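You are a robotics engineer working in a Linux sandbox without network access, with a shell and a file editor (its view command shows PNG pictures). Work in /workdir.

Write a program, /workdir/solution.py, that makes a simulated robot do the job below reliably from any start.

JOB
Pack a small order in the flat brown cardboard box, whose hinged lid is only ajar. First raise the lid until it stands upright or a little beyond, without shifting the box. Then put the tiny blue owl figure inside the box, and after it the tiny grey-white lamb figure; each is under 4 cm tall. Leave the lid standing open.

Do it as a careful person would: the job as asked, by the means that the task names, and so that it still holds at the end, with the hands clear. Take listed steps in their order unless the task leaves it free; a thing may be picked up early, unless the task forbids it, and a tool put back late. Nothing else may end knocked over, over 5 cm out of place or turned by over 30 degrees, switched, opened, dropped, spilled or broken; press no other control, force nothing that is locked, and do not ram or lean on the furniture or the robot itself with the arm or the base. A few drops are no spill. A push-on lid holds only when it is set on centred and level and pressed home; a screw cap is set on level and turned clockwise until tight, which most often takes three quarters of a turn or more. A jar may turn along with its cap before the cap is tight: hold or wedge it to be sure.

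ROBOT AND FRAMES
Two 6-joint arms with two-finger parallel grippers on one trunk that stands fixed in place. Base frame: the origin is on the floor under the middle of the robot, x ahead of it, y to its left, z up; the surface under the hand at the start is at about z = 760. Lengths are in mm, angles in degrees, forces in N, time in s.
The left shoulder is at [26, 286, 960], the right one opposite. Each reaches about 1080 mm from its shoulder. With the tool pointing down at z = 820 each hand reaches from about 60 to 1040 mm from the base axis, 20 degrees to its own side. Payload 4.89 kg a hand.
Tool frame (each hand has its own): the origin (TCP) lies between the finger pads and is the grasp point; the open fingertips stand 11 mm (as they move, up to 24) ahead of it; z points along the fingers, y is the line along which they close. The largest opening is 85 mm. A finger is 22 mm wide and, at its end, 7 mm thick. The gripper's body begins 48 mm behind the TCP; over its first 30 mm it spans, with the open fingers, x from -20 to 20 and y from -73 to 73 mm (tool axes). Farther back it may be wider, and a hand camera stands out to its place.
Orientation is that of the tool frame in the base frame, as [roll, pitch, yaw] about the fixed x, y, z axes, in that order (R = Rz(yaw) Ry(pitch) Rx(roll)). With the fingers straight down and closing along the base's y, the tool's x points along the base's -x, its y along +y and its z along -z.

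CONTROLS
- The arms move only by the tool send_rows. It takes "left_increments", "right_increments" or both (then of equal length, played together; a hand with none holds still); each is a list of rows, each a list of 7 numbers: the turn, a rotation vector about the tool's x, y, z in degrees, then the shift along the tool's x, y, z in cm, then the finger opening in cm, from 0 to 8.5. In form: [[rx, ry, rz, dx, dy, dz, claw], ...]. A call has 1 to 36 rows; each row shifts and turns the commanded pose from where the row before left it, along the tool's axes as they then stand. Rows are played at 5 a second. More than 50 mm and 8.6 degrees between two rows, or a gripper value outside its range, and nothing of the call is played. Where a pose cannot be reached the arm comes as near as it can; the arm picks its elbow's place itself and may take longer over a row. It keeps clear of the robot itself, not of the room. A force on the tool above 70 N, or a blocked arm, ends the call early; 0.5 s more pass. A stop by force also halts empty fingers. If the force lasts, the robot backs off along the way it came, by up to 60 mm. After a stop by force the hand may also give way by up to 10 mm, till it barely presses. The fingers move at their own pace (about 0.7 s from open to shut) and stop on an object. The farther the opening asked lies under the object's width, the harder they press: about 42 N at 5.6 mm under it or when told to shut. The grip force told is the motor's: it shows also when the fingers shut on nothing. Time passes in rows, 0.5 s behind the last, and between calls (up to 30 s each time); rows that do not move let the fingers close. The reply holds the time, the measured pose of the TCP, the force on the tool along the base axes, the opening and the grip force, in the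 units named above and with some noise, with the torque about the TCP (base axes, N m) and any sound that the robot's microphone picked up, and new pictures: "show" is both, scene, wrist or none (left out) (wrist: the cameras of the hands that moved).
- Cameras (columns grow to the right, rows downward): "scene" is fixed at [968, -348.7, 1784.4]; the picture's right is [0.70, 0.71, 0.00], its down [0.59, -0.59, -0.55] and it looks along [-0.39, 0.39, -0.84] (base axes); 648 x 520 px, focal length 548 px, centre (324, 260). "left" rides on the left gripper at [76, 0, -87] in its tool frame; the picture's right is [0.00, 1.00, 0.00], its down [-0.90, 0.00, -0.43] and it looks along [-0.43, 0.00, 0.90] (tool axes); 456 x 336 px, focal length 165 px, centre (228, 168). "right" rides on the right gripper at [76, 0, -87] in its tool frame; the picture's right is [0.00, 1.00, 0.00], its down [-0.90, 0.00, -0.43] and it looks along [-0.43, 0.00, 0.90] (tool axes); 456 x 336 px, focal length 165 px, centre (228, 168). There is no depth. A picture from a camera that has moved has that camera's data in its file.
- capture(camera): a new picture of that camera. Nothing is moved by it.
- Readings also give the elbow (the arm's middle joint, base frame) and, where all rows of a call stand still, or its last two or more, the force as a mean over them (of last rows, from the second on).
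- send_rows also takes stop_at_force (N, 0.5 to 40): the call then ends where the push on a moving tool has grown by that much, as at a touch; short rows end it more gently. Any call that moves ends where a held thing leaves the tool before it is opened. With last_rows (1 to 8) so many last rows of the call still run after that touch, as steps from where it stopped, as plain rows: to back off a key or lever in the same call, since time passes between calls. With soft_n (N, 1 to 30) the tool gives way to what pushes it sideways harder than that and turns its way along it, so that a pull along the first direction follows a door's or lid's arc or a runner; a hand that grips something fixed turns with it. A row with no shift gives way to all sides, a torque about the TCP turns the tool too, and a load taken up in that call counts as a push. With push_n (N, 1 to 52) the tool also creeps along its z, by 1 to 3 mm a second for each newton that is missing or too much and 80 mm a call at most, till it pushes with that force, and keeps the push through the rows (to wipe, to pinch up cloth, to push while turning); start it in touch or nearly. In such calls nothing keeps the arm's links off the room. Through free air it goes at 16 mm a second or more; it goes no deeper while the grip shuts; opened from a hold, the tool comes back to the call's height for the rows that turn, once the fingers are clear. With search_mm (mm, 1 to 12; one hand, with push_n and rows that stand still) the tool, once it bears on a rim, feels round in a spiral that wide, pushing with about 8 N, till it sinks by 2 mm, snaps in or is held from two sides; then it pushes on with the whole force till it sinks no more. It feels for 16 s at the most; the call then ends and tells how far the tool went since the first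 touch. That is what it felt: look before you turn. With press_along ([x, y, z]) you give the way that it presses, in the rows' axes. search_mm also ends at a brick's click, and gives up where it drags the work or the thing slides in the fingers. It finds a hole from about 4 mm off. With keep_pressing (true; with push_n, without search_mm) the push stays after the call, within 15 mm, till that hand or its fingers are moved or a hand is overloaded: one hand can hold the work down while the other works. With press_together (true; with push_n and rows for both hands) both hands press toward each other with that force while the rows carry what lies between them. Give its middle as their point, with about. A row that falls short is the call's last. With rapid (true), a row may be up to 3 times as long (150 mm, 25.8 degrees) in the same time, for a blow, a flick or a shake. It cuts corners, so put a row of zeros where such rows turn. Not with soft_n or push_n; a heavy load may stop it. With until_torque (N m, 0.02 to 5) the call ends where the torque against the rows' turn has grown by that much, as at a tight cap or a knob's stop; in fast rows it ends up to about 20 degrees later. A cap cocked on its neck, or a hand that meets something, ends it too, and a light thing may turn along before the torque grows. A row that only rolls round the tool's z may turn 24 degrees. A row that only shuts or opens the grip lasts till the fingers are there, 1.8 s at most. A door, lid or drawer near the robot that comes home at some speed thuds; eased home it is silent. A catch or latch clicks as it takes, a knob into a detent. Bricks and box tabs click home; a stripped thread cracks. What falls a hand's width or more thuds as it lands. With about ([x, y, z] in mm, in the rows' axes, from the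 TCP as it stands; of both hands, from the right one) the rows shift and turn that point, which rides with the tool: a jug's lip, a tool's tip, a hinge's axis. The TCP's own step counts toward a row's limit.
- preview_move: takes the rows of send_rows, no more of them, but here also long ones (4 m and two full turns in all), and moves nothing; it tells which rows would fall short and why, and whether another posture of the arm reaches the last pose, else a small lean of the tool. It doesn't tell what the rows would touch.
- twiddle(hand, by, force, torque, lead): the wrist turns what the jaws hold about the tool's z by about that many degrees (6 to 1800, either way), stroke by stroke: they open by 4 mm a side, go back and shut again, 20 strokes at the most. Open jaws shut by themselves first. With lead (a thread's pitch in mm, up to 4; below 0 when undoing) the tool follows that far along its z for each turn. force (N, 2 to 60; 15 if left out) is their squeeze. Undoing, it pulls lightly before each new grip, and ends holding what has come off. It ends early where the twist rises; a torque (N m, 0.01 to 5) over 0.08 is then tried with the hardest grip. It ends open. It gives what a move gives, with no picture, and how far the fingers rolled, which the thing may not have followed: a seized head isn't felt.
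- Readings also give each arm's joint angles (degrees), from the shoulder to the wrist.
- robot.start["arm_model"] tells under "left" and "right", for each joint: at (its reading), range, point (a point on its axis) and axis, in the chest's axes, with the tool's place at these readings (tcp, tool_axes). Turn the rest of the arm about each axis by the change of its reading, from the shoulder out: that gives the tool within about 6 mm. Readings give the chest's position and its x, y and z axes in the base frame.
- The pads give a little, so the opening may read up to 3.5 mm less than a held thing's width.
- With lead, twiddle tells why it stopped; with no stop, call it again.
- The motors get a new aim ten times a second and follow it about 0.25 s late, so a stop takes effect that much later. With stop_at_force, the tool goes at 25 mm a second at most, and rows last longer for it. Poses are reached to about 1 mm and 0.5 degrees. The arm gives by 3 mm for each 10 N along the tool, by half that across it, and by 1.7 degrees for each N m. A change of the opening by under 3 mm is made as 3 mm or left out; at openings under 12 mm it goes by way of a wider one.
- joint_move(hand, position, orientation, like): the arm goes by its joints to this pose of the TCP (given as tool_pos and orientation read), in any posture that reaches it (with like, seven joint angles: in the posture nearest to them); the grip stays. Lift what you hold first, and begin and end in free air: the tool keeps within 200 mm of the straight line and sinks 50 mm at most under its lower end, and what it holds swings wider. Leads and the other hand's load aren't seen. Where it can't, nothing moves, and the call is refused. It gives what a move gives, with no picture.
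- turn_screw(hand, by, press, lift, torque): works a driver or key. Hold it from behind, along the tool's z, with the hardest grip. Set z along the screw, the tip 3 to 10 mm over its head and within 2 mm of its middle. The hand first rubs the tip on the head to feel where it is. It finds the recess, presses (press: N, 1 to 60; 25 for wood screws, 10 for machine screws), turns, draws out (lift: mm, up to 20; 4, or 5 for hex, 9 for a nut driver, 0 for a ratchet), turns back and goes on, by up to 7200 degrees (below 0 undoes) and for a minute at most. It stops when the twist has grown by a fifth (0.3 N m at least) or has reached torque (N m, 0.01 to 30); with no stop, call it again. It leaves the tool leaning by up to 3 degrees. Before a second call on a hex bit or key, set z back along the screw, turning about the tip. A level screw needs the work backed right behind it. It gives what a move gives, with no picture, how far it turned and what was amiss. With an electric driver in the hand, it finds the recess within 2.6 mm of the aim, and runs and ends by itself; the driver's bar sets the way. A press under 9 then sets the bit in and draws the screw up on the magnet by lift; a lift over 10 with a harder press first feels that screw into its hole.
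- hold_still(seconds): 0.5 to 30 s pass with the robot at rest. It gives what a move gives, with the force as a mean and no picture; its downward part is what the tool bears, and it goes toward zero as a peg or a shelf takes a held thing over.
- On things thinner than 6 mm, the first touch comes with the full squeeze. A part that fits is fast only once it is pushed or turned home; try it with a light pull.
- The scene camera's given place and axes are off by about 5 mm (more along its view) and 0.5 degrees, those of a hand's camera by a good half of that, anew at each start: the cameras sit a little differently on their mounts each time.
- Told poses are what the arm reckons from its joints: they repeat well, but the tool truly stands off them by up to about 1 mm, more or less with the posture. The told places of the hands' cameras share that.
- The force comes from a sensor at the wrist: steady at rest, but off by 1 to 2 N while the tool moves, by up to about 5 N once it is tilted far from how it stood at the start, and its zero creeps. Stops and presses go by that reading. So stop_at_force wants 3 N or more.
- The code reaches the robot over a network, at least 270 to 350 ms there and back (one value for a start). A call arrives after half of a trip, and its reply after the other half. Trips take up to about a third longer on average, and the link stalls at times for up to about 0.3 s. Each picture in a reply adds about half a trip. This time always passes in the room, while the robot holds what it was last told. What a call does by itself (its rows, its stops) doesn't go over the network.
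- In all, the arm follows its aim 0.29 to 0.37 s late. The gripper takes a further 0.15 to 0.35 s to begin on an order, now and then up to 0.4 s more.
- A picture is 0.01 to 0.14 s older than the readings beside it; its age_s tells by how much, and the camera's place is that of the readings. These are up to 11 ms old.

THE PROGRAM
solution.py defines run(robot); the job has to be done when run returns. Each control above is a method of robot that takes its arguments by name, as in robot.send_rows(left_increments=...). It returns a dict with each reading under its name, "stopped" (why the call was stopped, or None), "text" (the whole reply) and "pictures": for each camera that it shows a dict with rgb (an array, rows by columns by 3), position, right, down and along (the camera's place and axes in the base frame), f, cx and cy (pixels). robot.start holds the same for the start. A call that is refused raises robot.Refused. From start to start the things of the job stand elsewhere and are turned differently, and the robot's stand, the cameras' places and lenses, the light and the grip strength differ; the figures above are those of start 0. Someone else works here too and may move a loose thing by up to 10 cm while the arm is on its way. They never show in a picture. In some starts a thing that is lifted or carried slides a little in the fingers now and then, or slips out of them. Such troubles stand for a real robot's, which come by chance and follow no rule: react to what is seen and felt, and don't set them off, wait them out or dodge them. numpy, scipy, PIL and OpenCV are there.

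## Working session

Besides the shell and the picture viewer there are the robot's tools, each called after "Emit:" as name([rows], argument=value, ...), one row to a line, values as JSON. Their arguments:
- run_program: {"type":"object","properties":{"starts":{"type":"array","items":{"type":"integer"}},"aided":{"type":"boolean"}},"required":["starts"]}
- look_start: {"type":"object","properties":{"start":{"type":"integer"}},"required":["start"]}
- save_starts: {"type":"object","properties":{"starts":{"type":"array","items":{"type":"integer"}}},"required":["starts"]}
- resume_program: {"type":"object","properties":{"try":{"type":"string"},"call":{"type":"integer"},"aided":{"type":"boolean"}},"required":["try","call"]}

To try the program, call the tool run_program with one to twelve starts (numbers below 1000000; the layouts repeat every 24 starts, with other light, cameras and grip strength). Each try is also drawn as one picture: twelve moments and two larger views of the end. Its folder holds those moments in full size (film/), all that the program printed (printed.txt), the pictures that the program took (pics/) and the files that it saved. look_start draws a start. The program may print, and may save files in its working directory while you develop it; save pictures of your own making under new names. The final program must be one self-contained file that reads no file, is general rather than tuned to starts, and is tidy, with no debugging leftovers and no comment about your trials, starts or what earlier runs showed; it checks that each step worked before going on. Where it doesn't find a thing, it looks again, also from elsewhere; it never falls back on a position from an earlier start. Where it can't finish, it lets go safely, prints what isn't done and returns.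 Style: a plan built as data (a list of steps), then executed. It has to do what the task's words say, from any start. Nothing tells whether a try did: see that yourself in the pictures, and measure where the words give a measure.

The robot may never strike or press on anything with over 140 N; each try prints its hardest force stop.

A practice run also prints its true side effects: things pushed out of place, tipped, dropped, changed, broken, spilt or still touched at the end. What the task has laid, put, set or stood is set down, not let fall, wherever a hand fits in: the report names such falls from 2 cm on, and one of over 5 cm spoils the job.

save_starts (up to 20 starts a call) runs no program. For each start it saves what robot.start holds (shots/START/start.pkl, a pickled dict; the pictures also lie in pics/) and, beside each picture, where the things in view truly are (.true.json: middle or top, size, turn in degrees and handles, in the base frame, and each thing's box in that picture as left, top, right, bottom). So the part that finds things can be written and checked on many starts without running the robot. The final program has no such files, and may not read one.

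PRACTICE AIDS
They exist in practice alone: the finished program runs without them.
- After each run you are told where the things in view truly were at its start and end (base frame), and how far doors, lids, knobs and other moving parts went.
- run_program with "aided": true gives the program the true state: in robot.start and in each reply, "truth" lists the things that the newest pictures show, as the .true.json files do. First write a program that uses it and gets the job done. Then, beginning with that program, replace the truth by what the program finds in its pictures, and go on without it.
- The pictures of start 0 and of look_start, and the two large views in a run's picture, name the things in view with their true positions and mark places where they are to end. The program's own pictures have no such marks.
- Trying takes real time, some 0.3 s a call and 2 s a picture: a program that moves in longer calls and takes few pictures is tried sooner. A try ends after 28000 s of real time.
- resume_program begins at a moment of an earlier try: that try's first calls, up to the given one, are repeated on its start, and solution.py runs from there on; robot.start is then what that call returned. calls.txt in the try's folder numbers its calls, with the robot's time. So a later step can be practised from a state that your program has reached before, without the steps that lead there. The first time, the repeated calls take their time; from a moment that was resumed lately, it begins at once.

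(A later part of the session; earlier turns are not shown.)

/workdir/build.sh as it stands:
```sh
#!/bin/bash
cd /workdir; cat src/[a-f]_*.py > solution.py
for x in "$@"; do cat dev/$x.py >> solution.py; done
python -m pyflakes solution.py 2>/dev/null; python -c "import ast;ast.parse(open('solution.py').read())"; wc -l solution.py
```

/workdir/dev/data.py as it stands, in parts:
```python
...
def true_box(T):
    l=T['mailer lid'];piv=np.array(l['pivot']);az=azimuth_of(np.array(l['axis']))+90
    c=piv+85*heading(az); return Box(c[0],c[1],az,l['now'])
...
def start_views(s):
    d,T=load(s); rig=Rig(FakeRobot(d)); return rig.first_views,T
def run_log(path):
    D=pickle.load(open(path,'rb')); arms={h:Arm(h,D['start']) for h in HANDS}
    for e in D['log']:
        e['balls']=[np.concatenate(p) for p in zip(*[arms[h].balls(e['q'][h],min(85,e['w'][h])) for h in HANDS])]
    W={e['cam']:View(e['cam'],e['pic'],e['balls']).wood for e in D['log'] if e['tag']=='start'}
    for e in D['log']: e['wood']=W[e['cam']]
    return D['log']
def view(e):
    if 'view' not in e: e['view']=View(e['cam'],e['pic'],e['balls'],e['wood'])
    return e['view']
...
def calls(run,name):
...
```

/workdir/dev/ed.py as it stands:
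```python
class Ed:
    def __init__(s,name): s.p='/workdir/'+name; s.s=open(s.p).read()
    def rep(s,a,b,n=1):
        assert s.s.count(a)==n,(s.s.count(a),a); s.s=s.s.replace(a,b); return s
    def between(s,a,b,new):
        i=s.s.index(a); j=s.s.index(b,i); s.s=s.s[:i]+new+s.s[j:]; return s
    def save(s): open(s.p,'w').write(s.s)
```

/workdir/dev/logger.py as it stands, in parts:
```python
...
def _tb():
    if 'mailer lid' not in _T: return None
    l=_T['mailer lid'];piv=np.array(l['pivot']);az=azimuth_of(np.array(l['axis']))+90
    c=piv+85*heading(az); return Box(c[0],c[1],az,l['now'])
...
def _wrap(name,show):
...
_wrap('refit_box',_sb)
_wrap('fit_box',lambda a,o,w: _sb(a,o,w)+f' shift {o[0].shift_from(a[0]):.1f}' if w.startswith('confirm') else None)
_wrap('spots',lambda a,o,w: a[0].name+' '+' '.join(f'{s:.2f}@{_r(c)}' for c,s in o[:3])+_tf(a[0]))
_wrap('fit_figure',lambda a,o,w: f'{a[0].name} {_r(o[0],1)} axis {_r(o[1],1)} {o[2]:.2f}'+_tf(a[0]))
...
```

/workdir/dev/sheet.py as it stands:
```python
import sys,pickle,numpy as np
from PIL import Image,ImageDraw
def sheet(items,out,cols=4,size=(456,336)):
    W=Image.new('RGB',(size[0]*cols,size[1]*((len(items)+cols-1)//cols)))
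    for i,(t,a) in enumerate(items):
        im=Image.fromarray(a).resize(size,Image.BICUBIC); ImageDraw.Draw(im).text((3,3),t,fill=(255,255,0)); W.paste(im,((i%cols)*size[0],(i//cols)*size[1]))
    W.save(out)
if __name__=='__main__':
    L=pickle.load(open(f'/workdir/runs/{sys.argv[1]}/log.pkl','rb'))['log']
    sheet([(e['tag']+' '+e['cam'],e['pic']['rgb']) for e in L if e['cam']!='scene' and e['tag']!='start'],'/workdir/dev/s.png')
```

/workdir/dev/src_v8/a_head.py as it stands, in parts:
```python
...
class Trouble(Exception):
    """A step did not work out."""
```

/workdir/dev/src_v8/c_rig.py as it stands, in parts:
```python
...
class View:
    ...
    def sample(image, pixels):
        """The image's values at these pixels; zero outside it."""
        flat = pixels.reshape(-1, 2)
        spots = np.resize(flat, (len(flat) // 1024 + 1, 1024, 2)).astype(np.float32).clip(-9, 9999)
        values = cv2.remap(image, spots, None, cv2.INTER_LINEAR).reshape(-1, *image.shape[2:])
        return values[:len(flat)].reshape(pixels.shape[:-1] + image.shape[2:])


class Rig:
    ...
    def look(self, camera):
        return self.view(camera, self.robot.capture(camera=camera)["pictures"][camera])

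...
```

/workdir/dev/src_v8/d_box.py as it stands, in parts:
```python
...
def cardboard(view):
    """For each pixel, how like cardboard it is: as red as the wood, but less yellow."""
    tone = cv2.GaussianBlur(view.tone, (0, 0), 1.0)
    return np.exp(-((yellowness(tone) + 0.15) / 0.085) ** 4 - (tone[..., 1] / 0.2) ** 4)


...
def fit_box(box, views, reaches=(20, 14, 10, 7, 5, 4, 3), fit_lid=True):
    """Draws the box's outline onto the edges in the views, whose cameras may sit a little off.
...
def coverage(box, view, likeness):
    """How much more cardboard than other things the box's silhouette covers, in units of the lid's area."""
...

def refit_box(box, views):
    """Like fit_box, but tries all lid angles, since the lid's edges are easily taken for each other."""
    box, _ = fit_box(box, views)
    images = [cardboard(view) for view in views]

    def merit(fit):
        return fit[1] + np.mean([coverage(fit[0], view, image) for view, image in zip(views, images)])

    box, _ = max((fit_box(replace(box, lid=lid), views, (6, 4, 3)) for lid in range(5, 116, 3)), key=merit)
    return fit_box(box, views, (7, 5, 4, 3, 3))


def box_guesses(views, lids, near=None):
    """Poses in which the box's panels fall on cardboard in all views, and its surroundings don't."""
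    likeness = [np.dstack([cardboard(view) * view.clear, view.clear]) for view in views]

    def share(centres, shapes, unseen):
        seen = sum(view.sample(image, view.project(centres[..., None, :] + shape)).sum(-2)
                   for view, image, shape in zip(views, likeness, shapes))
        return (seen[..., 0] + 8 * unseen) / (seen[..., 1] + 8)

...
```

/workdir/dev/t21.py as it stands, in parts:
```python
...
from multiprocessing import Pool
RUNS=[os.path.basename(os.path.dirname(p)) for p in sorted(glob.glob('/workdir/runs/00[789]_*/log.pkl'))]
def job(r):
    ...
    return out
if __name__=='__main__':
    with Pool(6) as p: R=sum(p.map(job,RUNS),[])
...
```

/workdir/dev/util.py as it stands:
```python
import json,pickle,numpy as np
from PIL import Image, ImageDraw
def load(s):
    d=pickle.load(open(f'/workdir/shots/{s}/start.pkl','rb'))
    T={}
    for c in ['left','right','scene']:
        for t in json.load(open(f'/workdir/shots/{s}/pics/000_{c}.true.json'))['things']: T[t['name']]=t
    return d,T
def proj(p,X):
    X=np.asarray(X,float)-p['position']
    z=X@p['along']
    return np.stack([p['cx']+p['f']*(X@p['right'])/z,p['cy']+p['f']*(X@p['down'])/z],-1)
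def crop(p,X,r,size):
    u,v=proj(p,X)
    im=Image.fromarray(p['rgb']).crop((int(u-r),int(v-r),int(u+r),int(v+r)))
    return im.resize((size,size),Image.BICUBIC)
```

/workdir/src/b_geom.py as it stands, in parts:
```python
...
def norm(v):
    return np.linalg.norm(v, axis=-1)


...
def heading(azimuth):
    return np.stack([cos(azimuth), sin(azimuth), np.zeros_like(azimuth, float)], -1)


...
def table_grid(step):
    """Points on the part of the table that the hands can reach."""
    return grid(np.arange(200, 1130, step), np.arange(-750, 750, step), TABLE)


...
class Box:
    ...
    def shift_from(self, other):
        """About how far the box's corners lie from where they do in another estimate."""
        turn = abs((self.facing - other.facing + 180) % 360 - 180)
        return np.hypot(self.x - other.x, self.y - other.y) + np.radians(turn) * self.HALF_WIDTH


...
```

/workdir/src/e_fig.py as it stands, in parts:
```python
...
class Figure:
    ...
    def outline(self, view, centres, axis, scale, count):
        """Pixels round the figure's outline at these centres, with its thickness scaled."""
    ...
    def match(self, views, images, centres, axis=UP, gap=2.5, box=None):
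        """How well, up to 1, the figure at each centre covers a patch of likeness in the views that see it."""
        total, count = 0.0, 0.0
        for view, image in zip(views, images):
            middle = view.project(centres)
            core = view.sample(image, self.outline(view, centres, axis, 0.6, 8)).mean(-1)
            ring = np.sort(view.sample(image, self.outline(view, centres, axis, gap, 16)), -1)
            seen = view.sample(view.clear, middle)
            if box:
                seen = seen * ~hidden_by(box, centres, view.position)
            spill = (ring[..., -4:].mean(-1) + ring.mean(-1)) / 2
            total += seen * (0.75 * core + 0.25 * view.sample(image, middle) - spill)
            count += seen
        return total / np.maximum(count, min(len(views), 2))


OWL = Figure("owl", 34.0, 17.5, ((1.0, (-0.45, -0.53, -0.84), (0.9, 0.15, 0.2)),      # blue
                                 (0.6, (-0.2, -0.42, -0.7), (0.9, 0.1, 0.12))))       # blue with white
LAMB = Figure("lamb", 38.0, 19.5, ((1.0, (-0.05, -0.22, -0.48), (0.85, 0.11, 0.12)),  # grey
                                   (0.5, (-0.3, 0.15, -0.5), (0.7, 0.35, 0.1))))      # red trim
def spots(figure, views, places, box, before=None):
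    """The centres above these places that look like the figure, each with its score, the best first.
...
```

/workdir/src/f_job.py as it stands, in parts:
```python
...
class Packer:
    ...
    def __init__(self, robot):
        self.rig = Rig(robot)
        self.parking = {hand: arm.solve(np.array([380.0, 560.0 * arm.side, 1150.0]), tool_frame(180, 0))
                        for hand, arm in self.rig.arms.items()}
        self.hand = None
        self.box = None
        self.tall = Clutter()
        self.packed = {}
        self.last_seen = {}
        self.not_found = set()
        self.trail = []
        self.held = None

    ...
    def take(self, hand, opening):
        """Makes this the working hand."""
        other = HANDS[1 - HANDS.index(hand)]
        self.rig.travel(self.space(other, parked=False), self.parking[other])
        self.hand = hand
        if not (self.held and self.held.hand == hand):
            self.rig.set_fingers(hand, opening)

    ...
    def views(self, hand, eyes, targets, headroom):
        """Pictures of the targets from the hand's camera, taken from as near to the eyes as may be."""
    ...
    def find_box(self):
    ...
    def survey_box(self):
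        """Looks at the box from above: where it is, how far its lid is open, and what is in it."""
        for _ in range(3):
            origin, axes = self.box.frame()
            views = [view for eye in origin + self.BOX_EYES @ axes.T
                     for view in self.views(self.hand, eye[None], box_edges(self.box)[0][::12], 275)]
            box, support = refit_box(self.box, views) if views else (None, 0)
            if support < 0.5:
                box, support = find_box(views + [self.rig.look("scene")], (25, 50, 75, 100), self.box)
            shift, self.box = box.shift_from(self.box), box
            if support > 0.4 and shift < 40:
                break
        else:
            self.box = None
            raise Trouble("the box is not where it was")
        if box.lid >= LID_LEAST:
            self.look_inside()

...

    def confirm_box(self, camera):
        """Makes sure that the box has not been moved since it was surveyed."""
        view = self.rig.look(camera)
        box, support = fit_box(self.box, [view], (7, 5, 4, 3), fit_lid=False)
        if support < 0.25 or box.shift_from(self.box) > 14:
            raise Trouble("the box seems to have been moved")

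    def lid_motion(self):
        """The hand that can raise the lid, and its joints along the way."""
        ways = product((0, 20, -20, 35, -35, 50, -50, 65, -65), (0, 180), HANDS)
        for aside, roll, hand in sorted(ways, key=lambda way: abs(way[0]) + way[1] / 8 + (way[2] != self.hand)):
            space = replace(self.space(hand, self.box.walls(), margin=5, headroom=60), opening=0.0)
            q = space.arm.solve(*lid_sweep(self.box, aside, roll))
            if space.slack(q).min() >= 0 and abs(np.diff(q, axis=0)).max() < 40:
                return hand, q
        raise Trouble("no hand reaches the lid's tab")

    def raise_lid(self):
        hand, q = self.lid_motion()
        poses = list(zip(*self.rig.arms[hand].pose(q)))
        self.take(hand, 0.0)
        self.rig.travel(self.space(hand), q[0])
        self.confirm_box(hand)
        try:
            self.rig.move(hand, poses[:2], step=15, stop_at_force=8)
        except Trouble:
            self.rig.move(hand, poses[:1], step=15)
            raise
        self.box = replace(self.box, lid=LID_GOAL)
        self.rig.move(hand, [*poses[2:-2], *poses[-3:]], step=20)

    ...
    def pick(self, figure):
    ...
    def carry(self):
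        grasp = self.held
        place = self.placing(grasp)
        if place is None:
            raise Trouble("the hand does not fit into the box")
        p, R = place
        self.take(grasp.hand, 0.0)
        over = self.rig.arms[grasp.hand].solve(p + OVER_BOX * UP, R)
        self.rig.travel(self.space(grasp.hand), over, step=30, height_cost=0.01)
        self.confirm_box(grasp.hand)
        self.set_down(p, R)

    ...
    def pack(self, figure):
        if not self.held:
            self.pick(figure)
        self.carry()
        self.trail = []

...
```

```bash
cd /workdir; python - <<'E'
import sys; sys.path.insert(0,'dev')
from ed import Ed
e=Ed('src/d_box.py')
e.rep("return fit[1] + np.mean([coverage","return fit[1] + 3 * np.mean([coverage")
e.save()
e=Ed('src/f_job.py')
e.rep('''            box, support = refit_box(self.box, views) if views else (None, 0)
            if support < 0.5:
                box, support = find_box(views + [self.rig.look("scene")], (25, 50, 75, 100), self.box)
            shift, self.box = box.shift_from(self.box), box
            if support > 0.4 and shift < 40:
                break
''','''            views.append(self.rig.look("scene"))
            box, support = refit_box(self.box, views)
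            if support < 0.5:
                box, support = find_box(views, (25, 50, 75, 100), self.box)
            expected, self.box = self.box, box
            if support > 0.4 and box.shift_from(expected) < 40 and abs(box.lid - expected.lid) < 10:
                break
''')
e.save()
E
cd dev; cat > t23.py <<'E'
from data import *
def starts():
    for s in range(24):
        V,T=start_views(s); yield s,V['scene'],T
    for p in sorted(glob.glob('/workdir/runs/00[4-9]_*/log.pkl')+glob.glob('/workdir/runs/01*/log.pkl')):
        L=run_log(p); e=[e for e in L if e['tag']=='start' and e['cam']=='scene'][0]; T={}
        for x in L:
            for k,t in x['T'].items(): T.setdefault(k,t)
        yield p.split('/')[-2][-2:],view(e),T
for F in (OWL,LAMB):
    out=[]
    for s,v,T in starts():
        t=T.get(F.name+' figure')
        if not t: out.append(f'{s}:none'); continue
        S=spots(F,[v],table_grid(4.0),None); c=np.array(t['centre'])
        r=[i for i,(x,_) in enumerate(S) if norm((x-c)[:2])<40]
        f=[sc for x,sc in S if norm((x-c)[:2])>=40]
        out.append(f'{s}:'+(f'{r[0]}({S[r[0]][1]-f[0]:+.2f})' if r else 'MISS'))
    print(F.name,*out)
E
python t23.py; cd ..; python - <<'E'
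import sys; sys.path.insert(0,'dev')
from ed import Ed
e=Ed('src/e_fig.py')
e.rep('''            ring = np.sort(view.sample(image, self.outline(view, centres, axis, gap, 16)), -1)
''','''            ring = self.outline(view, centres, axis, gap, 16).clip(0, np.array(image.shape[::-1]) - 1)
            ring = np.sort(view.sample(image, ring), -1)
''')
e.save()
E
cd dev; python t23.py
```

```text
owl 0:0(+0.57) 1:0(+0.17) 2:0(+0.04) 3:0(+0.53) 4:0(+0.18) 5:0(+0.37) 6:0(+0.27) 7:1(-0.10) 8:0(+0.24) 9:0(+0.31) 10:0(+0.50) 11:0(+0.30) 12:0(+0.16) 13:0(+0.69) 14:0(+0.50) 15:0(+0.25) 16:0(+0.54) 17:0(+0.29) 18:0(+0.32) 19:0(+0.48) 20:0(+0.33) 21:0(+0.55) 22:0(+0.54) 23:0(+0.32) t0:0(+0.57) t1:0(+0.17) 24:0(+0.32) 26:0(+0.26) 27:0(+0.07) 28:0(+0.20) 29:0(+0.34) 30:0(+0.22) 31:0(+0.33) 32:0(+0.05) 31:0(+0.33) t7:1(-0.10) 14:0(+0.50) t3:0(+0.53) 31:0(+0.33) 13:0(+0.69) t4:0(+0.18) t9:0(+0.31) 34:0(+0.22) 35:0(+0.26) 36:0(+0.32) 39:0(+0.33) 40:0(+0.40) 41:0(+0.17)
lamb 0:0(+0.55) 1:0(+0.27) 2:0(+0.09) 3:0(+0.02) 4:0(+0.26) 5:0(+0.54) 6:0(+0.36) 7:0(+0.40) 8:0(+0.41) 9:0(+0.13) 10:0(+0.47) 11:0(+0.21) 12:1(-0.13) 13:0(+0.10) 14:0(+0.43) 15:0(+0.45) 16:0(+0.62) 17:0(+0.35) 18:0(+0.47) 19:0(+0.43) 20:0(+0.22) 21:0(+0.51) 22:0(+0.43) 23:0(+0.19) t0:0(+0.55) t1:0(+0.27) 24:0(+0.24) 26:0(+0.25) 27:0(+0.06) 28:0(+0.32) 29:0(+0.00) 30:0(+0.20) 31:0(+0.07) 32:0(+0.04) 31:0(+0.07) t7:0(+0.40) 14:0(+0.43) t3:0(+0.02) 31:0(+0.07) 13:0(+0.10) t4:0(+0.26) t9:0(+0.13) 34:0(+0.45) 35:0(+0.35) 36:0(+0.34) 39:2(-0.22) 40:0(+0.57) 41:0(+0.05)
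owl 0:0(+0.57) 1:0(+0.17) 2:0(+0.04) 3:0(+0.53) 4:0(+0.21) 5:0(+0.37) 6:0(+0.27) 7:1(-0.10) 8:0(+0.24) 9:0(+0.31) 10:0(+0.50) 11:0(+0.30) 12:0(+0.16) 13:0(+0.69) 14:0(+0.46) 15:0(+0.25) 16:0(+0.54) 17:0(+0.29) 18:0(+0.32) 19:0(+0.48) 20:0(+0.33) 21:0(+0.55) 22:0(+0.54) 23:0(+0.32) t0:0(+0.57) t1:0(+0.17) 24:0(+0.32) 26:0(+0.26) 27:0(+0.07) 28:0(+0.27) 29:0(+0.34) 30:0(+0.22) 31:0(+0.33) 32:0(+0.12) 31:0(+0.33) t7:1(-0.10) 14:0(+0.46) t3:0(+0.53) 31:0(+0.33) 13:0(+0.69) t4:0(+0.21) t9:0(+0.31) 34:0(+0.22) 35:0(+0.26) 36:0(+0.32) 39:0(+0.42) 40:0(+0.40) 41:0(+0.25)
lamb 0:0(+0.55) 1:0(+0.27) 2:0(+0.09) 3:0(+0.31) 4:0(+0.26) 5:0(+0.57) 6:0(+0.36) 7:0(+0.40) 8:0(+0.60) 9:0(+0.13) 10:0(+0.47) 11:0(+0.21) 12:0(+0.14) 13:0(+0.10) 14:0(+0.47) 15:0(+0.45) 16:0(+0.62) 17:0(+0.35) 18:0(+0.47) 19:0(+0.69) 20:0(+0.41) 21:0(+0.51) 22:0(+0.43) 23:0(+0.19) t0:0(+0.55) t1:0(+0.27) 24:0(+0.25) 26:0(+0.25) 27:0(+0.06) 28:0(+0.42) 29:0(+0.04) 30:0(+0.20) 31:0(+0.16) 32:0(+0.04) 31:0(+0.16) t7:0(+0.40) 14:0(+0.47) t3:0(+0.31) 31:0(+0.16) 13:0(+0.10) t4:0(+0.26) t9:0(+0.13) 34:0(+0.45) 35:0(+0.35) 36:0(+0.39) 39:0(+0.10) 40:0(+0.57) 41:0(+0.25)
```

```bash
cd /workdir/dev; cat > t24.py <<'E'
from data import *
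RUNS=[os.path.basename(os.path.dirname(p)) for p in sorted(glob.glob('/workdir/runs/00[789]_*/log.pkl'))]
rng=np.random.default_rng(0); base=[]; pert={d:[] for d in (20,30,50,80,100)}
for r in RUNS:
    for who,a,T in calls(r,'fit_box'):
        if not who.startswith('confirm'): continue
        b,vs=a[:2]; f,s=fit_box(b,vs,(7,5,4,3),fit_lid=False); base.append((s,f.shift_from(b),'lid' in who))
        for d in pert:
            for _ in range(6):
                h=heading(rng.uniform(0,360))*d; g=replace(b,x=b.x+h[0],y=b.y+h[1])
                f,s2=fit_box(g,vs,(7,5,4,3),fit_lid=False); pert[d].append((s2,f.shift_from(g),'lid' in who,s))
base=np.array(base)
for k in (1,0):
    print('lid' if k else 'carry',np.round(np.sort(base[base[:,2]==k,0]),2),base[base[:,2]==k,1].max())
    for d,p in pert.items():
        p=np.array(p); p=p[p[:,2]==k]; print(d,len(p),'caught',[round(np.mean((p[:,0]<t)|(p[:,1]>14)),2) for t in (0.25,0.3,0.35,0.4)],np.round(np.percentile(p[:,0],[50,90,100]),2))
E
python t24.py
```

```text
lid [0.23 0.27 0.32 0.33 0.5  0.56 0.56 0.58 0.59 0.64 0.65 0.65 0.75] 8.386611521037516
20 78 caught [np.float64(0.53), np.float64(0.63), np.float64(0.68), np.float64(0.79)] [0.25 0.47 0.54]
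30 78 caught [np.float64(0.49), np.float64(0.63), np.float64(0.78), np.float64(0.91)] [0.25 0.39 0.49]
50 78 caught [np.float64(0.68), np.float64(0.86), np.float64(0.96), np.float64(0.99)] [0.19 0.32 0.43]
80 78 caught [np.float64(0.9), np.float64(0.96), np.float64(0.99), np.float64(1.0)] [0.15 0.25 0.37]
100 78 caught [np.float64(0.87), np.float64(0.99), np.float64(1.0), np.float64(1.0)] [0.15 0.25 0.31]
carry [0.28 0.34 0.36 0.47 0.49 0.49 0.5  0.5  0.51 0.52 0.54 0.55 0.56 0.56
 0.59 0.6  0.63 0.63 0.65 0.66 0.69 0.7  0.71 0.78] 8.571176588890724
20 144 caught [np.float64(0.28), np.float64(0.44), np.float64(0.62), np.float64(0.79)] [0.32 0.46 0.64]
30 144 caught [np.float64(0.55), np.float64(0.7), np.float64(0.86), np.float64(0.94)] [0.24 0.37 0.57]
50 144 caught [np.float64(0.81), np.float64(0.9), np.float64(0.96), np.float64(0.98)] [0.17 0.3  0.45]
80 144 caught [np.float64(0.92), np.float64(0.97), np.float64(0.99), np.float64(1.0)] [0.13 0.23 0.36]
100 144 caught [np.float64(0.97), np.float64(0.98), np.float64(0.99), np.float64(0.99)] [0.11 0.18 0.42]
```

```bash
cd /workdir/dev; cat > t25.py <<'E'
import pickle,glob,numpy as np,sys
for p in sorted(glob.glob(sys.argv[1] if len(sys.argv)>1 else '/workdir/runs/*/log.pkl')):
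    D=pickle.load(open(p,'rb')); last={}; out=[]
    for i,e in enumerate(D['log']):
        for k,t in e.get('T',{}).items():
            c=t.get('pivot') if k=='mailer lid' else t.get('centre')
            if c is None or k in('square highlighter','highlighter cap','filled resin mould'): continue
            c=np.array(c,float)
            if k in last and np.linalg.norm(c-last[k])>2.5 and (('figure' in k) or 'mailer' in k or np.linalg.norm(c-last[k])<130) and not('figure' in k and np.linalg.norm(c-last[k])>200): out.append(f"{k}@{i}:{e['tag'][:12]} {np.round(c-last[k]).tolist()}")
            last[k]=c
    seen=set(); o2=[]
    for o in out:
        k=o.split('@')[0]
        if k not in seen or 'figure' in k or 'mailer' in k: o2.append(o)
        seen.add(k)
    print(p.split('/')[-2],'; '.join(o2)[:330])
E
python t25.py
```

```text
004_start0 owl figure@14:owlheld [-1.0, 1.0, 74.0]; owl figure@16:owlplaced [-1.0, 2.0, -91.0]; lamb figure@22:lamheld [0.0, 0.0, 75.0]
004_start1 owl figure@15:owlheld [-1.0, 0.0, 75.0]; owl figure@17:owlplaced [1.0, -3.0, -95.0]; lamb figure@24:lamheld [0.0, 1.0, 74.0]; lamb figure@26:lamplaced [1.0, 3.0, -92.0]
005_start24 owl figure@13:owlheld [-1.0, 0.0, 75.0]; owl figure@21:owlheld [1.0, -1.0, 75.0]; owl figure@23:owlplaced [-5.0, -10.0, -94.0]; lamb figure@28:lamheld [0.0, -1.0, 75.0]; lamb figure@30:lamplaced [1.0, 7.0, -92.0]
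005_start26 owl figure@13:owlheld [1.0, 0.0, 76.0]; owl figure@15:owlplaced [0.0, 0.0, -94.0]; lamb figure@20:lamheld [1.0, -1.0, 74.0]; lamb figure@22:lamplaced [-1.0, -8.0, -90.0]
005_start27 owl figure@14:owlheld [0.0, 0.0, 74.0]; owl figure@16:owlplaced [-2.0, 3.0, -95.0]; lamb figure@22:lamheld [-1.0, -1.0, 76.0]; lamb figure@24:lamplaced [-1.0, -4.0, -93.0]
005_start28 owl figure@14:owlheld [-1.0, 0.0, 74.0]; owl figure@16:owlplaced [-2.0, 0.0, -95.0]; lamb figure@21:lamheld [0.0, 0.0, 74.0]; lamb figure@23:lamplaced [0.0, -1.0, -94.0]
005_start29 owl figure@14:owlheld [0.0, 0.0, 74.0]; owl figure@16:owlplaced [0.0, 0.0, -94.0]; lamb figure@21:lamheld [0.0, 1.0, 75.0]; lamb figure@23:lamplaced [0.0, -3.0, -92.0]
005_start30 owl figure@14:owlheld [0.0, 0.0, 74.0]; owl figure@16:owlplaced [-1.0, 2.0, -96.0]; lamb figure@22:lamheld [0.0, 0.0, 75.0]; lamb figure@24:lamplaced [-1.0, -2.0, -94.0]
005_start31 owl figure@14:owlheld [-1.0, -1.0, 75.0]; owl figure@16:owlplaced [1.0, 0.0, -93.0]; small spray bottle trigger@20:lamlook3 [21.0, -16.0, 0.0]; small spray bottle@20:lamlook3 [17.0, -17.0, 0.0]; lamb figure@22:lamheld [0.0, 0.0, 74.0]; lamb figure@24:lamplaced [0.0, -5.0, -91.0]
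005_start32 owl figure@14:owlheld [0.0, 0.0, 75.0]
006_start31 owl figure@20:survey_box [0.0, 0.0, -91.0]
006_start7 gel pen@15:locate<pick [29.0, 17.0, 2.0]; owl figure@45:survey_box [0.0, 1.0, -94.0]
007_start14 owl figure@20:survey_box [1.0, 1.0, -93.0]; inked coaster@29:locate<pick [0.0, -120.0, 0.0]; lamb figure@45:survey_box [-2.0, -7.0, -85.0]
007_start3 owl figure@20:survey_box [2.0, -2.0, -96.0]; lamb figure@33:survey_box [0.0, -2.0, -92.0]
007_start31 owl figure@20:survey_box [2.0, 0.0, -91.0]; inked coaster@29:locate<pick [0.0, -120.0, 0.0]; gel pen@36:locate<pick [29.0, 17.0, 2.0]; lamb figure@45:survey_box [0.0, -5.0, -90.0]
008_start13 owl figure@40:confirm_box< [-152.0, 86.0, 97.0]; owl figure@41:survey_box [0.0, 0.0, -94.0]; lamb figure@56:survey_box [5.0, -18.0, 47.0]; lamb figure@57:survey_box [147.0, -63.0, -107.0]; lamb figure@59:look_inside< [85.0, -31.0, -1.0]; lamb figure@60:confirm_box< [-92.0, -51.0, -22.0]; lamb figure@61:survey_box [-2.0, 0.0, -76
008_start4 owl figure@37:survey_box [1.0, 1.0, -94.0]; lamb figure@51:survey_box [-137.0, 107.0, 0.0]; lamb figure@66:confirm_box< [-142.0, 18.0, 97.0]; lamb figure@67:survey_box [1.0, 0.0, -94.0]
008_start9 owl figure@21:survey_box [-72.0, 72.0, 4.0]; owl figure@52:survey_box [0.0, 0.0, -94.0]; lamb figure@81:confirm_box< [-72.0, -157.0, 94.0]; lamb figure@82:survey_box [0.0, 0.0, -91.0]
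009_start34 owl figure@22:survey_box [1.0, 0.0, -93.0]; lamb figure@37:survey_box [1.0, -1.0, -91.0]
009_start35 owl figure@22:survey_box [2.0, -3.0, -93.0]; lamb figure@37:survey_box [-3.0, -2.0, -95.0]
009_start36 owl figure@22:survey_box [-1.0, 2.0, -98.0]; lamb figure@37:survey_box [-3.0, 9.0, -93.0]
009_start39 owl figure@22:survey_box [-1.0, 0.0, -95.0]; lamb figure@74:survey_box [1.0, -1.0, -92.0]
009_start40 owl figure@22:survey_box [0.0, 0.0, -93.0]; lamb figure@37:survey_box [0.0, -1.0, -96.0]
009_start41 owl figure@25:survey_box [0.0, 2.0, -93.0]; lamb figure@40:survey_box [-1.0, 5.0, -94.0]
```

```bash
cd /workdir/dev; cat > t26.py <<'E'
from data import *
from multiprocessing import Pool
RUNS=[os.path.basename(os.path.dirname(p)) for p in sorted(glob.glob('/workdir/runs/00[789]_*/log.pkl'))]
def check(b,vs):
    images=[cardboard(v) for v in vs]
    def merit(fit): return fit[1]+3*np.mean([coverage(fit[0],v,i) for v,i in zip(vs,images)])
    here=fit_box(b,vs,(7,5,4,3),fit_lid=False)
    steps=np.arange(-100,101,25.0)
    C=[replace(b,x=b.x+dx,y=b.y+dy) for dx in steps for dy in steps if np.hypot(dx,dy)<=112]
    F=[fit_box(g,vs,(14,9,5,3),fit_lid=False) for g in C]+[here]
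    far=[f for f in F if f[0].shift_from(b)>14]; near=[f for f in F if f[0].shift_from(b)<=14] or [(b,0)]
    return max(f[1] for f in far)-max(f[1] for f in near), max(map(merit,far))-max(map(merit,near))
def job(r):
    rng=np.random.default_rng(0); out=[]
    for who,a,T in calls(r,'fit_box'):
        if not who.startswith('confirm'): continue
        b,vs=a[:2]; row=[]
        for d in (0,30,60,100):
            h=heading(rng.uniform(0,360))*d; t0=time.time(); row.append(check(replace(b,x=b.x+h[0],y=b.y+h[1]),vs))
        out.append(('lid' in who,np.array(row),time.time()-t0))
    return out
if __name__=='__main__':
    with Pool(2) as p: R=sum(p.map(job,RUNS),[])
    np.set_printoptions(linewidth=220,precision=2,suppress=True)
    for k in (True,False):
        A=np.array([r[1] for r in R if r[0]==k])
        for j in (0,1):
            print('lid' if k else 'carry','support merit'.split()[j],'unmoved',np.sort(A[:,0,j])[-5:],'moved',*[np.sort(A[:,i,j])[:4] for i in (1,2,3)])
    print(np.mean([r[2] for r in R]))
E
time OMP_NUM_THREADS=1 python t26.py
```

```text
lid support unmoved [-0.19 -0.19 -0.1  -0.08  0.37] moved [0.24 0.25 0.28 0.29] [0.21 0.24 0.25 0.28] [0.32 0.32 0.36 0.36]
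lid merit unmoved [-0.24 -0.23 -0.21 -0.2   0.89] moved [0.33 0.42 0.61 0.71] [0.95 1.12 1.16 1.28] [1.99 2.02 2.11 2.17]
carry support unmoved [0.   0.01 0.02 0.08 0.15] moved [0.03 0.08 0.11 0.11] [0.18 0.23 0.25 0.25] [0.23 0.25 0.31 0.33]
carry merit unmoved [0.07 0.08 0.11 0.12 0.18] moved [0.09 0.15 0.17 0.17] [0.23 0.25 0.27 0.37] [0.54 0.57 0.65 0.72]
2.045002254279884
real	2m42.446s
user	5m12.956s
sys	0m1.259s
```

```bash
cd /workdir; python - <<'E'
import sys; sys.path.insert(0,'dev')
from ed import Ed
e=Ed('src/d_box.py')
e.between('def refit_box(box, views):','def box_guesses(','''def best_fit(guesses, views, reaches, fit_lid=True):
    """Of the boxes fitted from these guesses, the one whose outline and silhouette match the views best."""
    images = [cardboard(view) for view in views]

    def merit(fit):
        box, support = fit
        return support + 3 * np.mean([coverage(box, view, image) for view, image in zip(views, images)])

    return max((fit_box(guess, views, reaches, fit_lid) for guess in guesses), key=merit)[0]


def refit_box(box, views):
    """Like fit_box, but tries all lid angles, since the lid's edges are easily taken for each other."""
    box, _ = fit_box(box, views)
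    box = best_fit([replace(box, lid=lid) for lid in range(5, 116, 3)], views, (6, 4, 3))
    return fit_box(box, views, (7, 5, 4, 3, 3))


def box_shift(box, views):
    """How far from where it is thought to be the views show the box."""
    shifts = [shift for shift in product(range(-100, 101, 25), repeat=2) if norm(shift) < 115]
    guesses = [replace(box, x=box.x + dx, y=box.y + dy) for dx, dy in shifts]
    return best_fit(guesses, views, (14, 9, 5, 4, 3), fit_lid=False).shift_from(box)


''')
e.save()
E
cd dev; cat > t27.py <<'E'
from data import *
from multiprocessing import Pool
RUNS=[os.path.basename(os.path.dirname(p)) for p in sorted(glob.glob('/workdir/runs/00[789]_*/log.pkl'))]
def job(r):
    out=[]
    for who,a,T in calls(r,'fit_box'):
        if not who.startswith('confirm'): continue
        b,vs=a[:2]; t=true_box(T); out.append(f"{'L' if 'lid' in who else 'C'} {box_shift(b,vs):.0f} (true {t.shift_from(b):.0f}, lid {b.lid-t.lid:.0f})")
    return r,out
if __name__=='__main__':
    with Pool(2) as p:
        for r,o in p.map(job,RUNS): print(r,*o)
E
OMP_NUM_THREADS=1 python t27.py
```

```text
007_start14 L 9 (true 5, lid -1) C 23 (true 3, lid 1) C 4 (true 4, lid 2)
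007_start3 L 3 (true 3, lid -2) C 25 (true 7, lid 1) C 5 (true 8, lid 1)
007_start31 L 3 (true 2, lid -1) C 4 (true 1, lid 2) C 17 (true 2, lid 2)
008_start13 L 3 (true 4, lid -1) L 33 (true 6, lid -9) C 5 (true 9, lid -1) C 83 (true 7, lid 11)
008_start4 L 2 (true 3, lid -1) C 6 (true 6, lid 3) C 23 (true 2, lid 2)
008_start9 L 4 (true 2, lid -1) C 6 (true 2, lid 4) C 4 (true 3, lid 3)
009_start34 L 5 (true 3, lid -1) C 5 (true 8, lid -1) C 7 (true 2, lid -0)
009_start35 L 6 (true 6, lid -0) C 25 (true 10, lid -1) C 6 (true 5, lid -0)
009_start36 L 1 (true 2, lid -1) C 8 (true 5, lid 1) C 1 (true 3, lid 0)
009_start39 L 9 (true 7, lid -1) C 7 (true 6, lid -1) C 6 (true 5, lid -1)
009_start40 L 2 (true 2, lid -1) C 2 (true 3, lid 0) C 3 (true 6, lid 2)
009_start41 L 6 (true 4, lid -1) C 8 (true 4, lid 1) C 2 (true 3, lid 1)
```

```bash
cd /workdir; python - <<'E'
import sys; sys.path.insert(0,'dev')
from ed import Ed
e=Ed('src/f_job.py')
e.between('    def confirm_box(self, camera):','    def lid_motion(self):','''    def confirm_box(self, tolerance):
        """Makes sure that the box has not been moved, unless a survey has just laid that doubt to rest."""
        if self.doubted and self.doubted.shift_from(self.box) < 12:
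            return
        if box_shift(self.box, [self.rig.look(self.hand), self.rig.look("scene")]) > tolerance:
            self.doubted = self.box
            raise Trouble("the box seems to have been moved")

''')
e.rep("self.confirm_box(hand)","self.confirm_box(15)")
e.rep('''        self.take(grasp.hand, 0.0)
        over =''','''        self.take(grasp.hand, 0.0)
        self.confirm_box(30)
        over =''')
e.rep("self.confirm_box(grasp.hand)","self.confirm_box(30)")
e.rep('''        self.box = None
        self.tall =''','''        self.box = None
        self.doubted = None
        self.tall =''')
e.rep('''        if not self.held:
            self.pick(figure)
''','''        if not self.held:
            self.doubted = None
            self.pick(figure)
''')
e.save()
e=Ed('dev/logger.py')
e.between("_wrap('fit_box'","_wrap('spots'","_wrap('box_shift',lambda a,o,w: f'{o:.1f}'+(f' true {_tb().shift_from(a[0]):.1f}' if _tb() else ''))\n")
e.save()
E
./build.sh logger
```

```text
1366 solution.py
```

Emit:
run_program(starts=[42,43,44,45,46,47], aided=true)

```text
start 42: the program ran to its end; ended at 306 s after 127 calls; force stops 0; side effects: none; picture: runs/010_start42/film.png
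truly, at the start (base frame, mm): mailer lid middle [315.0, -41.0, 857.0], turned to 23.6 degrees (shut 0.0, open 115.0); owl figure middle [869.0, 82.0, 777.0], turned -148.0 degrees; lamb figure middle [939.0, -37.0, 779.0], turned -127.0 degrees; flamingo pencil pouch flap middle [640.0, 222.0, 773.0], turned to -0.0 degrees (shut 0.0, open 40.0); flamingo pencil pouch zip slider middle [696.0, 319.0, 785.0], slid to 0.0 (shut 0.0, open 209.0); square highlighter middle [691.0, 338.0, 767.0], turned 88.0 degrees; wrapped leopard purse middle [702.0, 288.0, 772.0], turned -90.0 degrees; square highlighter middle [681.0, 350.0, 767.0], turned 87.0 degrees; toy brick box middle [659.0, 398.0, 775.0], turned -170.0 degrees; highlighter cap middle [726.0, 348.0, 769.0], turned 87.0 degrees; gem painting kit middle [717.0, 160.0, 770.0], turned -90.0 degrees; highlighter cap middle [739.0, 335.0, 769.0], turned 88.0 degrees; postal scale middle [610.0, -360.0, 769.0], turned -90.0 degrees; postal scale tare button middle [524.0, -415.0, 779.0], slid to -0.0 (shut 0.0, open 2.0); beaded pen middle [781.0, 220.0, 773.0], turned -108.0 degrees; satin pouch middle [761.0, 180.0, 762.0], turned -90.0 degrees
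truly, at the end (base frame, mm): mailer lid middle [338.0, -139.0, 915.0], turned to 99.3 degrees (shut 0.0, open 115.0); owl figure middle [341.0, -4.0, 780.0], turned -72.0 degrees; mailer box top [315.0, -43.0, 762.0], turned -166.0 degrees; lamb figure middle [290.0, -62.0, 782.0], turned 154.0 degrees; flamingo pencil pouch flap middle [640.0, 222.0, 773.0], turned to -0.0 degrees (shut 0.0, open 40.0); flamingo pencil pouch zip slider middle [696.0, 319.0, 785.0], slid to 0.0 (shut 0.0, open 209.0); square highlighter middle [691.0, 338.0, 767.0], turned 88.0 degrees; square highlighter middle [681.0, 350.0, 767.0], turned 87.0 degrees; wrapped leopard purse middle [702.0, 288.0, 772.0], turned -90.0 degrees; toy brick box middle [659.0, 398.0, 775.0], turned -170.0 degrees; highlighter cap middle [726.0, 348.0, 769.0], turned 87.0 degrees; gem painting kit middle [717.0, 160.0, 770.0], turned -90.0 degrees; postal scale middle [610.0, -360.0, 769.0], turned -90.0 degrees; highlighter cap middle [739.0, 335.0, 769.0], turned 88.0 degrees; postal scale tare button middle [524.0, -415.0, 779.0], slid to -0.0 (shut 0.0, open 2.0); beaded pen middle [781.0, 220.0, 773.0], turned -108.0 degrees
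truly, parts that move: mailer lid turns from 0 (shut) to 115 (open) degrees: 23.6 at the start, 23.6 to 99.3 on the way, 99.3 at the end; flamingo pencil pouch flap turns from 0 (shut) to 40 (open) degrees: -0 at the start, -0 to -0 on the way, -0 at the end; flamingo pencil pouch zip slider slides from 0 (shut) to 209 (open) mm: 0 at the start, 0 to 0 on the way, 0 at the end; postal scale tare button slides from 0 (shut) to 2 (open) mm: -0 at the start, -0 to -0 on the way, -0 at the end; mesh zip pouch flap turns from 0 (shut) to 40 (open) degrees: -0 at the start, -0 to -0 on the way, -0 at the end; mesh zip pouch zip slider slides from 0 (shut) to 181 (open) mm: 0 at the start, 0 to 0 on the way, 0 at the end; small spray bottle trigger turns from 0 (shut) to 20 (open) degrees: -0 at the start, -0 to -0 on the way, -0 at the end; start key slides from 0 (shut) to 2 (open) mm: -0 at the start, -0 to -0 on the way, -0 at the end
Trouble while trying to find the box: no hand reaches the lid's tab
The order is packed.

start 43: the program ran to its end; ended at 308 s after 129 calls; force stops 0; side effects: none; picture: runs/010_start43/film.png
truly, at the start (base frame, mm): mailer lid middle [350.0, -27.0, 857.0], turned to 23.6 degrees (shut 0.0, open 115.0); owl figure middle [869.0, -18.0, 777.0], turned -148.0 degrees; lamb figure middle [991.0, -107.0, 779.0], turned -71.0 degrees
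truly, at the end (base frame, mm): mailer lid middle [265.0, -82.0, 914.0], turned to 99.7 degrees (shut 0.0, open 115.0); owl figure middle [358.0, -57.0, 780.0], turned 87.0 degrees; mailer box top [348.0, -28.0, 762.0], turned 123.0 degrees; lamb figure middle [359.0, -21.0, 772.0], turned 129.0 degrees
truly, parts that move: mailer lid turns from 0 (shut) to 115 (open) degrees: 23.6 at the start, 23.6 to 99.7 on the way, 99.7 at the end; flamingo pencil pouch flap turns from 0 (shut) to 40 (open) degrees: -0 at the start, -0 to -0 on the way, -0 at the end; mesh zip pouch flap turns from 0 (shut) to 40 (open) degrees: -0 at the start, -0 to -0 on the way, -0 at the end; mesh zip pouch zip slider slides from 0 (shut) to 181 (open) mm: 0 at the start, 0 to 0 on the way, 0 at the end; flamingo pencil pouch zip slider slides from 0 (shut) to 209 (open) mm: 0 at the start, 0 to 0 on the way, 0 at the end; small spray bottle trigger turns from 0 (shut) to 20 (open) degrees: -0 at the start, -0 to -0 on the way, -0 at the end; postal scale tare button slides from 0 (shut) to 2 (open) mm: -0 at the start, -0 to -0 on the way, -0 at the end; start key slides from 0 (shut) to 2 (open) mm: -0 at the start, -0 to -0 on the way, -0 at the end
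Trouble while trying to raise the lid: the box seems to have been moved
The order is packed.

start 44: the program ran to its end; ended at 288 s after 119 calls; force stops 0; side effects: none; picture: runs/010_start44/film.png
truly, at the start (base frame, mm): mailer lid middle [559.0, -140.0, 857.0], turned to 23.6 degrees (shut 0.0, open 115.0); owl figure middle [919.0, 32.0, 777.0], turned -148.0 degrees; lamb figure middle [935.0, -94.0, 779.0], turned 51.0 degrees; mailer box middle [561.0, -140.0, 790.0], turned -103.0 degrees
truly, at the end (base frame, mm): mailer lid middle [658.0, -162.0, 914.0], turned to 99.8 degrees (shut 0.0, open 115.0); owl figure middle [538.0, -135.0, 780.0], turned -162.0 degrees; mailer box top [561.0, -140.0, 762.0], turned -103.0 degrees; lamb figure middle [566.0, -82.0, 782.0], turned 66.0 degrees; mailer box middle [561.0, -140.0, 790.0], turned -103.0 degrees
truly, parts that move: mailer lid turns from 0 (shut) to 115 (open) degrees: 23.6 at the start, 23.6 to 99.8 on the way, 99.8 at the end; postal scale tare button slides from 0 (shut) to 2 (open) mm: -0 at the start, -0 to -0 on the way, -0 at the end; flamingo pencil pouch flap turns from 0 (shut) to 40 (open) degrees: -0 at the start, -0 to -0 on the way, -0 at the end; mesh zip pouch flap turns from 0 (shut) to 40 (open) degrees: -0 at the start, -0 to -0 on the way, -0 at the end; mesh zip pouch zip slider slides from 0 (shut) to 181 (open) mm: 0 at the start, 0 to 0 on the way, 0 at the end; flamingo pencil pouch zip slider slides from 0 (shut) to 209 (open) mm: 0 at the start, 0 to 0 on the way, 0 at the end; small spray bottle trigger turns from 0 (shut) to 20 (open) degrees: -0 at the start, -0 to -0 on the way, -0 at the end; start key slides from 0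 (shut) to 2 (open) mm: -0 at the start, -0 to -0 on the way, -0 at the end
The order is packed.

start 45: the program ran to its end; ended at 279 s after 120 calls; force stops 0; side effects: none; picture: runs/010_start45/film.png
truly, at the start (base frame, mm): mailer lid middle [331.0, -151.0, 857.0], turned to 23.6 degrees (shut 0.0, open 115.0); owl figure middle [869.0, 32.0, 777.0], turned -148.0 degrees; lamb figure middle [908.0, -36.0, 779.0], turned 173.0 degrees; postal scale tare button middle [524.0, -465.0, 779.0], slid to -0.0 (shut 0.0, open 2.0); postal scale middle [610.0, -410.0, 769.0], turned -90.0 degrees; flamingo pencil pouch flap middle [640.0, 172.0, 773.0], turned to -0.0 degrees (shut 0.0, open 40.0); bead cup middle [590.0, -610.0, 803.0], turned -90.0 degrees
truly, at the end (base frame, mm): mailer lid middle [350.0, -49.0, 914.0], turned to 101.4 degrees (shut 0.0, open 115.0); owl figure middle [301.0, -148.0, 780.0], turned -46.0 degrees; mailer box top [331.0, -149.0, 762.0], turned -11.0 degrees; lamb figure middle [355.0, -176.0, 782.0], turned 119.0 degrees; postal scale tare button middle [524.0, -465.0, 779.0], slid to -0.0 (shut 0.0, open 2.0); postal scale middle [610.0, -410.0, 769.0], turned -90.0 degrees; flamingo pencil pouch flap middle [640.0, 172.0, 773.0], turned to -0.0 degrees (shut 0.0, open 40.0); bead cup middle [590.0, -610.0, 803.0], turned -90.0 degrees
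truly, parts that move: mailer lid turns from 0 (shut) to 115 (open) degrees: 23.6 at the start, 23.6 to 101.4 on the way, 101.4 at the end; postal scale tare button slides from 0 (shut) to 2 (open) mm: -0 at the start, -0 to -0 on the way, -0 at the end; flamingo pencil pouch flap turns from 0 (shut) to 40 (open) degrees: -0 at the start, -0 to -0 on the way, -0 at the end; mesh zip pouch flap turns from 0 (shut) to 40 (open) degrees: -0 at the start, -0 to -0 on the way, -0 at the end; small spray bottle trigger turns from 0 (shut) to 20 (open) degrees: -0 at the start, -0 to -0 on the way, -0 at the end; mesh zip pouch zip slider slides from 0 (shut) to 181 (open) mm: 0 at the start, 0 to 0 on the way, 0 at the end; start key slides from 0 (shut) to 2 (open) mm: -0 at the start, -0 to -0 on the way, -0 at the end
The order is packed.

start 46: the program ran to its end; ended at 272 s after 118 calls; force stops 0; side effects: none; picture: runs/010_start46/film.png
truly, at the start (base frame, mm): mailer lid middle [560.0, -209.0, 857.0], turned to 23.6 degrees (shut 0.0, open 115.0); owl figure middle [869.0, 32.0, 777.0], turned -148.0 degrees; mailer box top [560.0, -211.0, 762.0], turned -178.0 degrees; lamb figure middle [917.0, -85.0, 779.0], turned -93.0 degrees; postal scale tare button middle [524.0, -465.0, 779.0], slid to -0.0 (shut 0.0, open 2.0); postal scale middle [610.0, -410.0, 769.0], turned -90.0 degrees; mailer box middle [560.0, -211.0, 790.0], turned -178.0 degrees; bead cup middle [590.0, -610.0, 803.0], turned -90.0 degrees
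truly, at the end (base frame, mm): mailer lid middle [564.0, -313.0, 914.0], turned to 101.7 degrees (shut 0.0, open 115.0); owl figure middle [527.0, -205.0, 780.0], turned 83.0 degrees; mailer box top [560.0, -211.0, 762.0], turned -178.0 degrees; lamb figure middle [590.0, -182.0, 782.0], turned -159.0 degrees; postal scale tare button middle [524.0, -465.0, 779.0], slid to -0.0 (shut 0.0, open 2.0); postal scale middle [610.0, -410.0, 769.0], turned -90.0 degrees; mailer box middle [560.0, -211.0, 790.0], turned -178.0 degrees; bead cup middle [590.0, -610.0, 803.0], turned -90.0 degrees
truly, parts that move: mailer lid turns from 0 (shut) to 115 (open) degrees: 23.6 at the start, 23.6 to 101.7 on the way, 101.7 at the end; postal scale tare button slides from 0 (shut) to 2 (open) mm: -0 at the start, -0 to -0 on the way, -0 at the end; mesh zip pouch flap turns from 0 (shut) to 40 (open) degrees: -0 at the start, -0 to -0 on the way, -0 at the end; flamingo pencil pouch flap turns from 0 (shut) to 40 (open) degrees: -0 at the start, -0 to -0 on the way, -0 at the end; mesh zip pouch zip slider slides from 0 (shut) to 181 (open) mm: 0 at the start, 0 to 0 on the way, 0 at the end; small spray bottle trigger turns from 0 (shut) to 20 (open) degrees: -0 at the start, -0 to -0 on the way, -0 at the end; start key slides from 0 (shut) to 2 (open) mm: -0 at the start, -0 to -0 on the way, -0 at the end
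The order is packed.

start 47: the program ran to its end; ended at 275 s after 118 calls; force stops 0; side effects: none; picture: runs/010_start47/film.png
truly, at the start (base frame, mm): mailer lid middle [443.0, -107.0, 857.0], turned to 23.6 degrees (shut 0.0, open 115.0); owl figure middle [869.0, 82.0, 777.0], turned -148.0 degrees; lamb figure middle [960.0, -34.0, 779.0], turned 130.0 degrees; postal scale tare button middle [524.0, -415.0, 779.0], slid to -0.0 (shut 0.0, open 2.0); postal scale middle [610.0, -360.0, 769.0], turned -90.0 degrees; mailer box middle [442.0, -108.0, 790.0], turned 136.0 degrees; bead cup middle [590.0, -560.0, 803.0], turned -90.0 degrees
truly, at the end (base frame, mm): mailer lid middle [373.0, -179.0, 914.0], turned to 100.0 degrees (shut 0.0, open 115.0); owl figure middle [425.0, -79.0, 780.0], turned 38.0 degrees; mailer box top [442.0, -108.0, 762.0], turned 136.0 degrees; lamb figure middle [481.0, -156.0, 782.0], turned 71.0 degrees; postal scale tare button middle [524.0, -415.0, 779.0], slid to -0.0 (shut 0.0, open 2.0); postal scale middle [610.0, -360.0, 769.0], turned -90.0 degrees; mailer box middle [442.0, -108.0, 790.0], turned 136.0 degrees; bead cup middle [590.0, -560.0, 803.0], turned -90.0 degrees
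truly, parts that move: mailer lid turns from 0 (shut) to 115 (open) degrees: 23.6 at the start, 23.6 to 100 on the way, 100 at the end; postal scale tare button slides from 0 (shut) to 2 (open) mm: -0 at the start, -0 to -0 on the way, -0 at the end; flamingo pencil pouch flap turns from 0 (shut) to 40 (open) degrees: -0 at the start, -0 to -0 on the way, -0 at the end; mesh zip pouch flap turns from 0 (shut) to 40 (open) degrees: -0 at the start, -0 to -0 on the way, -0 at the end; small spray bottle trigger turns from 0 (shut) to 20 (open) degrees: -0 at the start, -0 to -0 on the way, -0 at the end; mesh zip pouch zip slider slides from 0 (shut) to 181 (open) mm: 0 at the start, 0 to 0 on the way, -0 at the end; start key slides from 0 (shut) to 2 (open) mm: -0 at the start, -0 to -0 on the way, -0 at the end
The order is packed.
```

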